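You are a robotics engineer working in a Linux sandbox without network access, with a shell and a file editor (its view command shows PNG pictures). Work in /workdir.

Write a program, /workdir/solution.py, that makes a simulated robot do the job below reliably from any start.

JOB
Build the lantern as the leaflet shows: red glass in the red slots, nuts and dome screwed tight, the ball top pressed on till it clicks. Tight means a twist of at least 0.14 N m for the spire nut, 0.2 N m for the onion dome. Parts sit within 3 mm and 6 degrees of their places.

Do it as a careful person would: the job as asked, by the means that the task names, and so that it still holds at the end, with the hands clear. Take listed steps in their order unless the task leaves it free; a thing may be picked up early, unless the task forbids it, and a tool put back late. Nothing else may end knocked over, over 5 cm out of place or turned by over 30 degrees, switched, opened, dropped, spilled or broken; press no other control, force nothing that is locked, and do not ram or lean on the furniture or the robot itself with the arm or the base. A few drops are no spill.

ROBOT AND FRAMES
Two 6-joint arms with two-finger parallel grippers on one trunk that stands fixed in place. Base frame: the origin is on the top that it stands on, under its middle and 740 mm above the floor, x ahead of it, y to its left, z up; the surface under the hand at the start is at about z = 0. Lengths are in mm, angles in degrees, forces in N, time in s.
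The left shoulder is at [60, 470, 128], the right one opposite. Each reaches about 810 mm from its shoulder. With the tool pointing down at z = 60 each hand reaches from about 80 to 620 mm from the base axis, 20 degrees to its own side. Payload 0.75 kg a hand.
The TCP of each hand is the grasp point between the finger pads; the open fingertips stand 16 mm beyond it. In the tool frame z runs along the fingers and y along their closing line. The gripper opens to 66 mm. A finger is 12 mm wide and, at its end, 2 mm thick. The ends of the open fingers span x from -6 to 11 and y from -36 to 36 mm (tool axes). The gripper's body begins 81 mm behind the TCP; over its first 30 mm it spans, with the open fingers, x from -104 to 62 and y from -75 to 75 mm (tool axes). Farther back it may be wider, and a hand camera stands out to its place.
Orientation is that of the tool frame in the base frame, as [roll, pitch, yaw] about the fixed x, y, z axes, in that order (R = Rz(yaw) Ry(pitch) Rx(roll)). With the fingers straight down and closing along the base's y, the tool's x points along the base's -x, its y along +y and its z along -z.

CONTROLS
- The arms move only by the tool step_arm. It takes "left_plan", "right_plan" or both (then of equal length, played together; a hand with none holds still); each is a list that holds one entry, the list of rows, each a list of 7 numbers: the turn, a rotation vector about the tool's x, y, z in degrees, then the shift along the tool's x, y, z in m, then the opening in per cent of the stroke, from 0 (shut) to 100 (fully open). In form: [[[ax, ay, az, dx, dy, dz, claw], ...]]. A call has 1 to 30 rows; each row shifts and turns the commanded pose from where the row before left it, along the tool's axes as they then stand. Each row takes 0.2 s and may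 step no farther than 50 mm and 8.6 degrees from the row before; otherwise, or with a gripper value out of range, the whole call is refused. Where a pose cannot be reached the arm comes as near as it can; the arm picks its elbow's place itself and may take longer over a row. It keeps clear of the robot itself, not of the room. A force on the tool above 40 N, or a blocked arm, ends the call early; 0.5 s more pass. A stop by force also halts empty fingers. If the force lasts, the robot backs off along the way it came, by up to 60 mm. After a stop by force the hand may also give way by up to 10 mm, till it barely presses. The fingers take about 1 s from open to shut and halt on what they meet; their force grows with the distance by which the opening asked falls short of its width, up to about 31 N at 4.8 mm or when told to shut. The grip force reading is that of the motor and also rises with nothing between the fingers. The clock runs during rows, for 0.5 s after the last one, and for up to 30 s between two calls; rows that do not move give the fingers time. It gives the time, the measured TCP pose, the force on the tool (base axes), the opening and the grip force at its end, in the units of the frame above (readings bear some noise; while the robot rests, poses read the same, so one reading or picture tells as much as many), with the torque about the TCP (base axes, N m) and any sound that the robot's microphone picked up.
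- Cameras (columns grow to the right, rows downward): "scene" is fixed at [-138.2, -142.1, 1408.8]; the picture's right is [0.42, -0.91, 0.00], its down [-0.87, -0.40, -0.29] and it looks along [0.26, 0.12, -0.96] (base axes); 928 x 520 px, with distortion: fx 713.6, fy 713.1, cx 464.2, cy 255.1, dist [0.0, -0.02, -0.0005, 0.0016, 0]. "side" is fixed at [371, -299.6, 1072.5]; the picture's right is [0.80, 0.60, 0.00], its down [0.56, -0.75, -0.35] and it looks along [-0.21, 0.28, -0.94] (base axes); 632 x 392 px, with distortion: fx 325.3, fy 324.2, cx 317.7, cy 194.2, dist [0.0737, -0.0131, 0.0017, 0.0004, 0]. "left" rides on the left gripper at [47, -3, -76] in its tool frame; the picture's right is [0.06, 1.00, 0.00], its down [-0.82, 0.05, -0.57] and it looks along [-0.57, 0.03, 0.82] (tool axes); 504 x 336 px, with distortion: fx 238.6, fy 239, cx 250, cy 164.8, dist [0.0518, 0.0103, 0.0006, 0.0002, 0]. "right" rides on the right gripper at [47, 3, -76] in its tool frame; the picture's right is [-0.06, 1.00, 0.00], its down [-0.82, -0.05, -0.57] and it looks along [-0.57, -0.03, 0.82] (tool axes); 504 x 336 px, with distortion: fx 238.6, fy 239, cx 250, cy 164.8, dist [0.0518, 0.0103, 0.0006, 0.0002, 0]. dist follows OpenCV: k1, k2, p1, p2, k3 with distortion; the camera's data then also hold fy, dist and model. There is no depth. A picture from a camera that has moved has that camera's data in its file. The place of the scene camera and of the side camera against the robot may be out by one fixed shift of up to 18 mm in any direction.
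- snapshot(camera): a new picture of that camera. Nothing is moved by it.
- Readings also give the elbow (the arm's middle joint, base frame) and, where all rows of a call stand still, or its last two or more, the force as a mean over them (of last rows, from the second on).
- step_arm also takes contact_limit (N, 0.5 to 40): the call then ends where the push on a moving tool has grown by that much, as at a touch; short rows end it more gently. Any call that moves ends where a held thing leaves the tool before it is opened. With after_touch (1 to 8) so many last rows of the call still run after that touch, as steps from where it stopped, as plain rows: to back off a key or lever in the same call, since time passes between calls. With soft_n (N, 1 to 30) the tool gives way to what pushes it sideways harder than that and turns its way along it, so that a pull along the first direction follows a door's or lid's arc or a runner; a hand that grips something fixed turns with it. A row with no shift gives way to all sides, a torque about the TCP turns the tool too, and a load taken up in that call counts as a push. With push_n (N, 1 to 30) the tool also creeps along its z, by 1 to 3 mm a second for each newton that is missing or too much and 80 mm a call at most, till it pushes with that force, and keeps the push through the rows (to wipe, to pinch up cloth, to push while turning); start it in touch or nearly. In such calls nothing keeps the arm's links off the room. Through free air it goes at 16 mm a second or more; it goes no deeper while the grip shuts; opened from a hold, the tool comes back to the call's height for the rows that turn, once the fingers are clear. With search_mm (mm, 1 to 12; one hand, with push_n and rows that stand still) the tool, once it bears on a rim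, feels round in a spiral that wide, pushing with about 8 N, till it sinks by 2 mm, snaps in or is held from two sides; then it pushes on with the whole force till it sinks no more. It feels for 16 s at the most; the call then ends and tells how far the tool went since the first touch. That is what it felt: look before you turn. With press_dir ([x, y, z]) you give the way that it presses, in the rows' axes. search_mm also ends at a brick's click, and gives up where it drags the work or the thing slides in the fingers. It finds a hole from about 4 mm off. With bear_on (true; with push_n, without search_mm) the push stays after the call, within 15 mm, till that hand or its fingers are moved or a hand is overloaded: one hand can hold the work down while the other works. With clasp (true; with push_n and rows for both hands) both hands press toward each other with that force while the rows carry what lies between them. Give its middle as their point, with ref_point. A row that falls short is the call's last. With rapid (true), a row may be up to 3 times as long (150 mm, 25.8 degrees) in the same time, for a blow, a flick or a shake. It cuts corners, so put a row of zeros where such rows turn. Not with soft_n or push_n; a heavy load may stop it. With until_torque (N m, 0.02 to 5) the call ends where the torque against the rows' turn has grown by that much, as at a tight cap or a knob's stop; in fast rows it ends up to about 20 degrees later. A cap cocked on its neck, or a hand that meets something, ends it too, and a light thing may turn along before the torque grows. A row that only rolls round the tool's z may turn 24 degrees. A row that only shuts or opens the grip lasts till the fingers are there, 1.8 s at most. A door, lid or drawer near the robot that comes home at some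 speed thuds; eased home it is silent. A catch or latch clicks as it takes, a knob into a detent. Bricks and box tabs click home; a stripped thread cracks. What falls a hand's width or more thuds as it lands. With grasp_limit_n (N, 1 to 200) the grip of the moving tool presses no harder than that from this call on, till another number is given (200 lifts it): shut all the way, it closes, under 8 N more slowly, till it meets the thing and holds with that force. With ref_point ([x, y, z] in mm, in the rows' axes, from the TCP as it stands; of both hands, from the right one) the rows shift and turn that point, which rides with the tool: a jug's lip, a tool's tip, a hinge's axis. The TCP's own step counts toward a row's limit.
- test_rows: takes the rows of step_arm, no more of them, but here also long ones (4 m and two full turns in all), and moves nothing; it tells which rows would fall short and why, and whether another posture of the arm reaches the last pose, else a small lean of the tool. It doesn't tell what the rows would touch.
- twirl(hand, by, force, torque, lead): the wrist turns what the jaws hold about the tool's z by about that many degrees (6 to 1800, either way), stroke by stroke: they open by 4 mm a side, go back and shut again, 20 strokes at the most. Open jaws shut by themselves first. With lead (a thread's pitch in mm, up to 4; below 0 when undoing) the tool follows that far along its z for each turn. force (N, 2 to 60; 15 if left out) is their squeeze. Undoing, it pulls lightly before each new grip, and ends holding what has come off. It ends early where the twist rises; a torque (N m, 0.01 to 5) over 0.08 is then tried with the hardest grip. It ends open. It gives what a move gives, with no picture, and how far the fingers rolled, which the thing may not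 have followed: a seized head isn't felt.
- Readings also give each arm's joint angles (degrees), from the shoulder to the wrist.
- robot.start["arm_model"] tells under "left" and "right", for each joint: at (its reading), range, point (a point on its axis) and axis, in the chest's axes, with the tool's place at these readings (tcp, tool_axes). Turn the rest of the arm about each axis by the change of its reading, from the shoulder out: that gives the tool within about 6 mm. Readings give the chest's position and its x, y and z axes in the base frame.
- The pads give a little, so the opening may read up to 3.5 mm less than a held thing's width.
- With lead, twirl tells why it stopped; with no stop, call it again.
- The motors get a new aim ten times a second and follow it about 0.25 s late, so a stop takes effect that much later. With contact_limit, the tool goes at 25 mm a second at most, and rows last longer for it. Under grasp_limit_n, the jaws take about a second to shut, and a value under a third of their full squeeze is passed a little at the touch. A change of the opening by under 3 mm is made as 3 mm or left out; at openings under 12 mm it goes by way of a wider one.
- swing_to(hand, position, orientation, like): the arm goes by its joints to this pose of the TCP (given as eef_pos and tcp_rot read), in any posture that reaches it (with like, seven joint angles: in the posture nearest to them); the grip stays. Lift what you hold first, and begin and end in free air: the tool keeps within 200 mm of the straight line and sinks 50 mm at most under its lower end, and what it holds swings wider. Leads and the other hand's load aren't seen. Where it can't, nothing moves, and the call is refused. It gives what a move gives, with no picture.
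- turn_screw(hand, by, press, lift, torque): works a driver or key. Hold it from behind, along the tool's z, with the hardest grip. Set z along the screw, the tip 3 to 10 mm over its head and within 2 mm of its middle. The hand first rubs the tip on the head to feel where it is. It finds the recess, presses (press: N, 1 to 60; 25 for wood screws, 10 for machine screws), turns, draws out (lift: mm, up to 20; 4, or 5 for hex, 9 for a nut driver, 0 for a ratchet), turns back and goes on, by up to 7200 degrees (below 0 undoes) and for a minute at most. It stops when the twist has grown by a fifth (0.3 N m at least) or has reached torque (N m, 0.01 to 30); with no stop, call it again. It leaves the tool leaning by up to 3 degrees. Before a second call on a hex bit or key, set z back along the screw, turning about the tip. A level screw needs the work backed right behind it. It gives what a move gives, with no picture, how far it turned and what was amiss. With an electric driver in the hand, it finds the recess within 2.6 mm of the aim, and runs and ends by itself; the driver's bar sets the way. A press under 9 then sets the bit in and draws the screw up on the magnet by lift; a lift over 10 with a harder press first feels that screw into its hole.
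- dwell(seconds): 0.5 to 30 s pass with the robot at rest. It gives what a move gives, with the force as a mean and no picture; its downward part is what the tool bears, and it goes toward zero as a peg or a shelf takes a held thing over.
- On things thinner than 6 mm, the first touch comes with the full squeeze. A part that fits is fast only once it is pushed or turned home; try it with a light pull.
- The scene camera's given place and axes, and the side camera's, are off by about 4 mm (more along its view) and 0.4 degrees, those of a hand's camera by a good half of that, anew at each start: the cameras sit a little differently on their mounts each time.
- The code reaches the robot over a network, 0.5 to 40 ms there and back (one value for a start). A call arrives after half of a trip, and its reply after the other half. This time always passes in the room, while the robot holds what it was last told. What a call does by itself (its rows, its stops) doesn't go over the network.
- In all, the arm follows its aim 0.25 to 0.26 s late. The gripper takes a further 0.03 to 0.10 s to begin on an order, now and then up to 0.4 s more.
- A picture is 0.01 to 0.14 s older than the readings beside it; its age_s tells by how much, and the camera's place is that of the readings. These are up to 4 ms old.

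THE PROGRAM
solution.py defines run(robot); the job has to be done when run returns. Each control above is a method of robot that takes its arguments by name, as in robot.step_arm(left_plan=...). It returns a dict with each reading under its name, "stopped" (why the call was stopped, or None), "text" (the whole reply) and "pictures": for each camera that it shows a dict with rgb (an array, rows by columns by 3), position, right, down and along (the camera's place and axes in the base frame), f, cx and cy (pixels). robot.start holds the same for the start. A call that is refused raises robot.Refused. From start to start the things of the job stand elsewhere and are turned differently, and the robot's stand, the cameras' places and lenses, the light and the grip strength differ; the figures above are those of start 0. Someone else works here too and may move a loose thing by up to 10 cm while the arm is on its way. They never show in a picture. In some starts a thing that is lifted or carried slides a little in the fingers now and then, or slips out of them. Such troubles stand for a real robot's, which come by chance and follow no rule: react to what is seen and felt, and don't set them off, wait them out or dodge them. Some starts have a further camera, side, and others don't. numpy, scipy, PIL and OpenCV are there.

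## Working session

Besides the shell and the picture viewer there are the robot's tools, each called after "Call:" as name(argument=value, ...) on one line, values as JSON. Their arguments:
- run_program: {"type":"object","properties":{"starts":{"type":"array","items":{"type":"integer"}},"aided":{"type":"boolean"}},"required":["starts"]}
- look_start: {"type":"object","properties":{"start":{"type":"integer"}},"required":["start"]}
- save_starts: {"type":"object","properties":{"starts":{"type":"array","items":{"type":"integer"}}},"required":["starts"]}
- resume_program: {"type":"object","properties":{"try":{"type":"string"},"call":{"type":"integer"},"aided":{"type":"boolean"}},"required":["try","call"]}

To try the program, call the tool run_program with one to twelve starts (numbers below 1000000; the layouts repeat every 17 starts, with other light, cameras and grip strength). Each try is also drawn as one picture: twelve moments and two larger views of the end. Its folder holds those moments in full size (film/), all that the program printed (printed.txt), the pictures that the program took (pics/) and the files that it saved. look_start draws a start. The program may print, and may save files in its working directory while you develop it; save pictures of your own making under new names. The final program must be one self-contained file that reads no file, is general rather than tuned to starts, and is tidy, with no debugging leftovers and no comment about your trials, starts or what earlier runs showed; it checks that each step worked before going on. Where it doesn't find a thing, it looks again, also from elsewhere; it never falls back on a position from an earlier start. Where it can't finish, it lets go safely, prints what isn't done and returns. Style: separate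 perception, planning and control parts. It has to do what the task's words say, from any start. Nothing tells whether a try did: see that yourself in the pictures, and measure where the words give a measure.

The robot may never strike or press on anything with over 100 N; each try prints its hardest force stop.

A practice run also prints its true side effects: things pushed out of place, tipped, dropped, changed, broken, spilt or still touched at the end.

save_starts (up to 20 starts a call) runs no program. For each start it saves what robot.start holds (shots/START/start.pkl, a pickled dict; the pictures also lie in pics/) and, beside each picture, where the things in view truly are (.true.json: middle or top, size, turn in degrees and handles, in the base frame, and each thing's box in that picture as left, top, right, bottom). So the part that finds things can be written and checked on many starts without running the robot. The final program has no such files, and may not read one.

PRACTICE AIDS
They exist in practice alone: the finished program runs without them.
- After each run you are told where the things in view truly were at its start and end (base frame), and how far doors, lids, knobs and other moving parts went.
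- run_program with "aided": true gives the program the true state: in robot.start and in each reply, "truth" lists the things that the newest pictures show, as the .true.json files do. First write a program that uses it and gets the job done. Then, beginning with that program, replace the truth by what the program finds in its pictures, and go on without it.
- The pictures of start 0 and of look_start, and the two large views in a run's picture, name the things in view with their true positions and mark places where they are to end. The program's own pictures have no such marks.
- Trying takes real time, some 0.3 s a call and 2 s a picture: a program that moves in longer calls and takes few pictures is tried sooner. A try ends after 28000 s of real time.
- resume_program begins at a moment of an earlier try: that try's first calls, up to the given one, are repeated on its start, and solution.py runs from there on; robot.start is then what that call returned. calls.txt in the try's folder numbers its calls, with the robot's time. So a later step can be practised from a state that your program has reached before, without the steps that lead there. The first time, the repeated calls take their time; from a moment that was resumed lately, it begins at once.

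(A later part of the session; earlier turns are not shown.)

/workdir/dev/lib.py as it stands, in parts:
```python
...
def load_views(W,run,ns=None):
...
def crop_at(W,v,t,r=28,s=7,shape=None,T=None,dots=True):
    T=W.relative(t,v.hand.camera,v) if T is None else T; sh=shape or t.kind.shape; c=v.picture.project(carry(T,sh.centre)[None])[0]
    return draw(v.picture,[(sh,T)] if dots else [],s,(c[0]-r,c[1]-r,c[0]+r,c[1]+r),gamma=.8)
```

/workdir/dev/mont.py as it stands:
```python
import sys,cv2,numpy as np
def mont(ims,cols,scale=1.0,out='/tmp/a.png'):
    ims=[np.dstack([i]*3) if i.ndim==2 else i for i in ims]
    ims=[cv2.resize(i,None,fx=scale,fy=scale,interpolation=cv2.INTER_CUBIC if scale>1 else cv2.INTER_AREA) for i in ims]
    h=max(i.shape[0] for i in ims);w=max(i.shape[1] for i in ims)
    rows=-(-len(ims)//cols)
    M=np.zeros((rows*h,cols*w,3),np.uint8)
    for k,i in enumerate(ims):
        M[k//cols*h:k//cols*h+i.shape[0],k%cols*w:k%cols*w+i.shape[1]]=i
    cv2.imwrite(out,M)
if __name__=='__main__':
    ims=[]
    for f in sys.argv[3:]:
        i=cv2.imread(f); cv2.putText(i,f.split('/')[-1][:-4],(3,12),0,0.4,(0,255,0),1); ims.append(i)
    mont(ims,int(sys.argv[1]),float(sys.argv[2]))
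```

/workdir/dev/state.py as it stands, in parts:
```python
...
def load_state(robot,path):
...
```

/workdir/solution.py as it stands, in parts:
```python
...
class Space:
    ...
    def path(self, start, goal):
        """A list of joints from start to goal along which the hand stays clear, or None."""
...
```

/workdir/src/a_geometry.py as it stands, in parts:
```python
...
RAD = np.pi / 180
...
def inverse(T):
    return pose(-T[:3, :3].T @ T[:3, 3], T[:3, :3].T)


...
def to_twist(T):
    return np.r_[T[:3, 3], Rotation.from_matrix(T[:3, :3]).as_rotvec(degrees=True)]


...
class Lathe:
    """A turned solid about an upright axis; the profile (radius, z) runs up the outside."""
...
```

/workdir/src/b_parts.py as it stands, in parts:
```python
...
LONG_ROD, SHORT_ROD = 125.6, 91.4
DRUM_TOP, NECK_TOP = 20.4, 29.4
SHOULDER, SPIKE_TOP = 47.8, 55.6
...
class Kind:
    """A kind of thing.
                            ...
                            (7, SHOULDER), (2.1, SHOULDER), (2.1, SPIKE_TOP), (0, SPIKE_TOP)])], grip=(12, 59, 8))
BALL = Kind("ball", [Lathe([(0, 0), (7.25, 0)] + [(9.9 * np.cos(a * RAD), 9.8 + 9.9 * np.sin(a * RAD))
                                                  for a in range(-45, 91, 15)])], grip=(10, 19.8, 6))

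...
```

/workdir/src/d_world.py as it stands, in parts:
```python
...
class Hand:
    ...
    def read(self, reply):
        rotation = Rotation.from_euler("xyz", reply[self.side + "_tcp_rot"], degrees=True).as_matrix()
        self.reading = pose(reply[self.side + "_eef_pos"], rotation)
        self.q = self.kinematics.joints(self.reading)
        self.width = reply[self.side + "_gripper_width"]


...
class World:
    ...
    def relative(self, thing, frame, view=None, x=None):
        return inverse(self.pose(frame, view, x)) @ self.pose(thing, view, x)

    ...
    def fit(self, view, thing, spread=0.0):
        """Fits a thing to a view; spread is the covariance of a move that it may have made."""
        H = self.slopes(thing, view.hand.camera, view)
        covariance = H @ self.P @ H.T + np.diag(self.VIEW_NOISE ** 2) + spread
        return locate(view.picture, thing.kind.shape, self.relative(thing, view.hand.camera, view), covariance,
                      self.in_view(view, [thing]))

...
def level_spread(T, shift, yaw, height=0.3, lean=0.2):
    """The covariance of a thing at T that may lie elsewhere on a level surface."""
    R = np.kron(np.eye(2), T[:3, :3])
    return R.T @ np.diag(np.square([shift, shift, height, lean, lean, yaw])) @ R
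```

```bash
cd /workdir; for s in 0 2 5; do grep -E -A22 "held True 29" runs/007_start$s/printed.txt | cut -c1-150 | head -11; echo; done; sed -n 1589,1606p runs/007_start5/solution.py; grep -n "def wriggle" -A14 runs/007_start5/solution.py; python3 - <<'E'
import cv2,sys
sys.path.insert(0,'dev')
from mont import mont
import glob
ims=[cv2.imread(f) for f in ('runs/007_start5/f0110_socket.jpg','runs/007_start5/f0124_socket.jpg')]
ims=[im[100:520,250:760] for im in ims]
mont([cv2.resize(i,None,fx=1.4,fy=1.4) for i in ims],2)
E
```

```text
[104 199s] held True 29.40 [ 0.69  0.06  0.67 -0.24 -0.03  0.01] spread 0.39
[105 200s] settle 11 [-0.45  0.76 -6.18  0.28  0.12  0.01] [0. 0. 0. 0. 0. 0.]
[106 201s] settle 9 [-0.57  1.36 -4.37  0.48  0.17  0.01] [ 0.34 -0.57  4.33 -0.11 -0.05 -0.01]
[107 202s] settle 8.75 [-0.75  1.73 -2.61  0.64  0.32  0.04] [ 0.77 -1.59  7.39 -0.3  -0.11 -0.01]
[108 202s] settle 8.50 [-0.96  1.47 -0.95  0.74  0.34  0.05] [ 1.33 -2.89  9.21 -0.56 -0.24 -0.03]
[109 203s] settle 8.25 [-0.43  0.47 -0.12  0.55  0.29  0.05] [ 2.04 -3.99  9.87 -0.86 -0.38 -0.06]
[110 204s] settle 8.00 [-0.24  0.17  0.33  0.55  0.29  0.05] [ 2.37 -4.35  9.96 -1.07 -0.49 -0.09]
[111 205s] sink -4 reached 2.19 [ 0.59 -1.83  6.19 -0.1   0.01  0.  ] [1.9, -3.5, 10.0]
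[112 208s] wriggle 1.50 1.30
[113 209s] sink -5 reached 1.30 [ 0.46 -1.03  6.3   0.09  0.06  0.  ] [-2.9, 5.1, 8.3]
[116 211s] fit 116 base match 0.65 n 1018 cost 2.47 d [ 0.06 -0.03  0.45 -0.04  0.    0.05]

[119 225s] held True 29.70 [ 0.33 -0.24  0.24  0.3  -0.17 -0.01] spread 0.39
[120 226s] settle 11 [-1.13 -2.2  -1.87 -0.75  0.35 -0.05] [0. 0. 0. 0. 0. 0.]
[121 226s] settle 9 [-1.07 -1.76 -0.18 -0.67  0.23 -0.13] [ 0.84  1.65  1.31  0.3  -0.14  0.03]
[122 227s] settle 8.75 [-0.57 -0.43 -0.98 -0.4   0.06 -0.12] [ 1.65  2.97  1.44  0.57 -0.23  0.11]
[123 228s] settle 8.50 [-0.47 -0.23 -0.93 -0.4   0.06 -0.12] [ 2.08  3.29  2.12  0.73 -0.26  0.18]
[124 229s] settle 8.25 [-0.4  -0.12 -0.78 -0.38  0.16  0.17] [ 2.43  3.46  2.78  0.89 -0.28  0.24]
[125 230s] sink -4 reached 2.94 [ 1.42  2.55  6.94  0.36 -0.21  0.29] [2.0, 3.1, 11.4]
[126 233s] wriggle 1.50 0.52
[127 233s] sink -5 reached 0.52 [ 0.9   0.11  5.52 -0.1  -0.    0.27] [-7.1, -15.4, 7.4]
[130 236s] fit 130 base match 0.59 n 1014 cost 3.80 d [ 0.15 -0.39 -0.13  0.03 -0.   -0.03]
[130 236s] fit 130 socket match 0.83 n 144 cost 0.77 d [ 0.23  0.2   1.49  0.32  0.19 -0.  ]

[110 186s] held True 29.40 [ 0.32 -1.4   0.66 -0.61 -0.42 -0.03] spread 0.38
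[111 187s] settle 11 [-0.29 -1.53 -3.38 -0.16  0.32 -0.07] [0. 0. 0. 0. 0. 0.]
[112 188s] settle 9 [-0.49 -1.53 -1.48 -0.16  0.32 -0.07] [ 0.21  1.15  2.37  0.06 -0.13  0.04]
[113 189s] settle 8.75 [-0.79 -1.71 -3.84 -0.51  0.53 -0.09] [ 0.58  2.29  3.41  0.12 -0.26  0.08]
[114 190s] settle 8.50 [-0.34 -1.73 -2.89 -0.54  0.43 -0.07] [ 1.17  3.57  6.1   0.33 -0.47  0.14]
[115 190s] settle 8.25 [-0.4  -0.93 -1.75 -0.53  0.13 -0.  ] [ 1.43  4.87  8.12  0.55 -0.64  0.17]
[116 191s] settle 8.00 [ 0.04 -0.85 -0.51 -0.55  0.04  0.02] [ 1.73  5.56  9.35  0.76 -0.69  0.18]
[117 192s] settle 7.75 [ 0.38  0.24  0.55 -0.36 -0.02  0.02] [ 1.7   6.2   9.7   0.98 -0.71  0.16]
[118 192s] settle 7.50 [ 0.6   0.79  0.91 -0.26 -0.05  0.02] [ 1.41  6.02  9.32  1.12 -0.7   0.15]
[119 194s] sink -4 reached 3.52 [ 0.84  3.19  7.52  0.5  -0.27  0.1 ] [3.7, 9.2, 10.7]
[120 196s] wriggle 1.50 0.21

        seat = self.world.pose(host) @ place
        first, inside = max(entry - 10, -5), max(entry - 4, 2)
        if self.sink(arm, part, seat, first) > inside:
            self.wriggle(arm, part, seat, first, inside)
        self.sink(arm, part, seat, -5, 40)
        self.let_go(arm, part, host, place)
        self.check_placed(arm, part)



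def setup(robot):
    L=Lookout(robot); W=L.world
    base=W.add(BASE); leaflet=W.add(LEAFLET); crack=W.add(COLUMN_RACK); prack=W.add(PANEL_RACK)
    cols=[W.add(COLUMN) for k in range(6)]; pans=[W.add(PANEL) for k in range(6)]
    for k in range(6):
        W.put(cols[k],crack,rack_place(k),[1,1,.2,.5,.5,0]); W.put(pans[k],prack,rack_place(k,60),[1,.5,.3,2.5,.3,1])
    rest=[W.add(k) for k in (ROOF,SOCKET,CANDLE,DOME,BALL,NUT,NUT,NUT)]
    views=L.scan()
1546:    def wriggle(self, arm, part, seat, height, goal):
1547-        """Circles with a part that bears on a rim, till it has sunk under the goal height."""
1548-        T, foot = self.tool_for(arm, part, seat)
1549-        middle = arm.trimmed(lifted(T, height), foot)
1550-        for radius in (1.5, 3, 4.5):
1551-            arm.play([pose(polar(radius, 45 * k)) @ middle for k in range(9)] + [middle])
1552-            trace("wriggle", radius, self.height_over(part, seat))
1553-            if self.height_over(part, seat) < goal:
1554-                return True
1555-        return False
1556-
1557-    def let_go(self, arm, part, host, place, sigmas=(1, 1, 2, 1, 1, 0.5)):
1558-        arm.grip(min(part.kind.width + RELEASE, FULL_OPENING))
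1559-        self.world.put(part, host, place, sigmas)
1560-        arm.rise(45)
```

View /tmp/a.png

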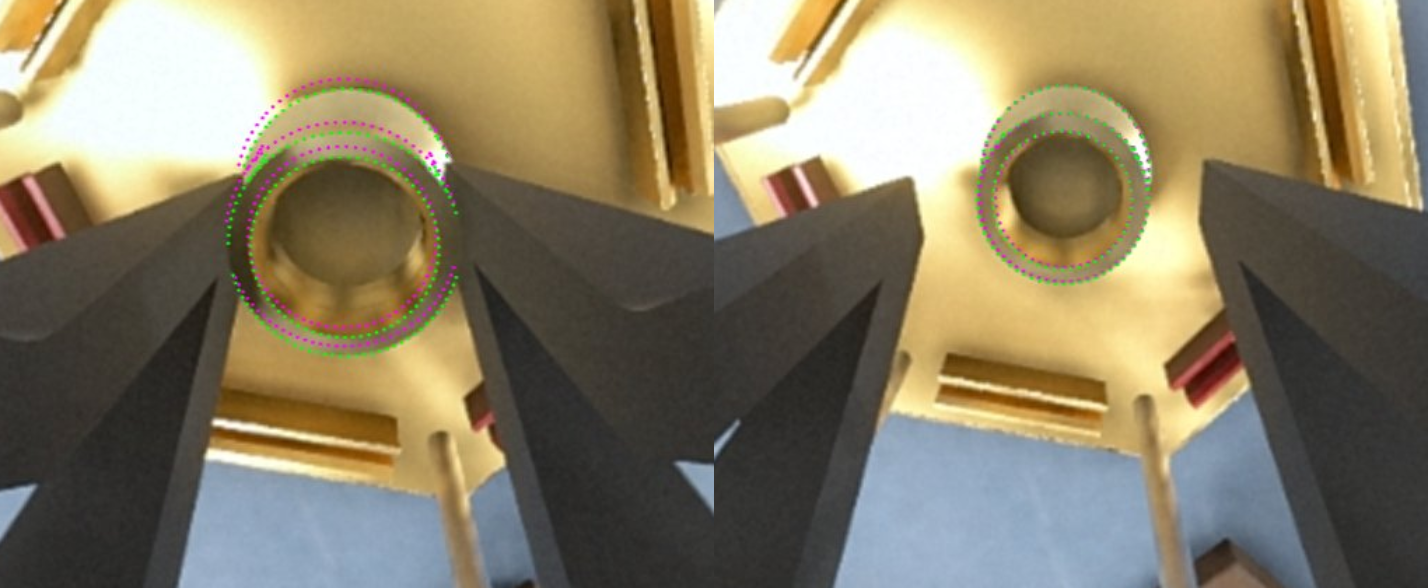

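```bash
cd /workdir; python3 - <<'E'
import re
def sub(f,a,b,cnt=1):
    s=open(f).read(); assert s.count(a)>=1,(f,a); open(f,'w').write(s.replace(a,b) if cnt==0 else s.replace(a,b,cnt))
# parts
sub('src/b_parts.py','''BALL = Kind("ball", [Lathe([(0, 0), (7.25, 0)] + [(9.9 * np.cos(a * RAD), 9.8 + 9.9 * np.sin(a * RAD))
                                                  for a in range(-45, 91, 15)])], grip=(10, 19.8, 6))''',
'''BALL = Kind("ball", [Lathe([(0, 0), (6.8, 0)] + [(10 * np.cos(a * RAD), 12 + 10 * np.sin(a * RAD))
                                                 for a in range(-45, 91, 15)])], grip=(12, 20, 7))''')
sub('src/b_parts.py','DRUM_TOP, NECK_TOP = 20.4, 29.4','DRUM_TOP, DOME_SEAT, NECK_TOP = 20.4, 23.0, 29.4')
E
cat > /tmp/t.py <<'E'
import sys; sys.path.insert(0,'/workdir/dev')
from lib import *
L,ex=load_state(None,'/workdir/runs/016_start5/state_dome.pkl'); W=L.world
V=load_views(W,'016_start5',[598,601]); ball=[t for t in W.things if t.kind is BALL][0]
ims=[]
for n,v in V.items():
    f=W.fit(v,ball,level_spread(np.eye(4),2,1,1)); print(n,f.match,f.cost,to_twist(inverse(W.relative(ball,v.hand.camera,v))@f.T)); ims+= [crop_at(W,v,ball,30,7,T=f.T),crop_at(W,v,ball,30,7,T=f.T,dots=False)]
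L,ex=load_state(None,'/workdir/runs/016_start5/state_ballover.pkl'); W=L.world
V=load_views(W,'016_start5',[608]); ball=[t for t in W.things if t.kind is BALL][0]
for n,v in V.items():
    f=W.fit(v,ball,np.diag([2,2,2,.1,.1,.1])**2); print(n,f.match,f.cost,to_twist(inverse(W.relative(ball,v.hand.camera,v))@f.T)); ims+= [crop_at(W,v,ball,30,7,T=f.T),crop_at(W,v,ball,30,7,T=f.T,dots=False)]
mont([ims[i] for i in (0,2,4,1,3,5)],3)
E
OMP_NUM_THREADS=1 python3 /tmp/t.py
```

```text
601 0.9274858373061512 1.7688496220870256 [-0.73  0.32  1.39  0.02 -0.   -0.01]
598 0.6819453745106727 0.7271142270805334 [-0.67  1.13 -0.59 -0.01 -0.    0.01]
608 0.6278572479160757 2.7999777939760166 [ 0.1   0.48 -2.64  0.96 -0.27  0.  ]
```

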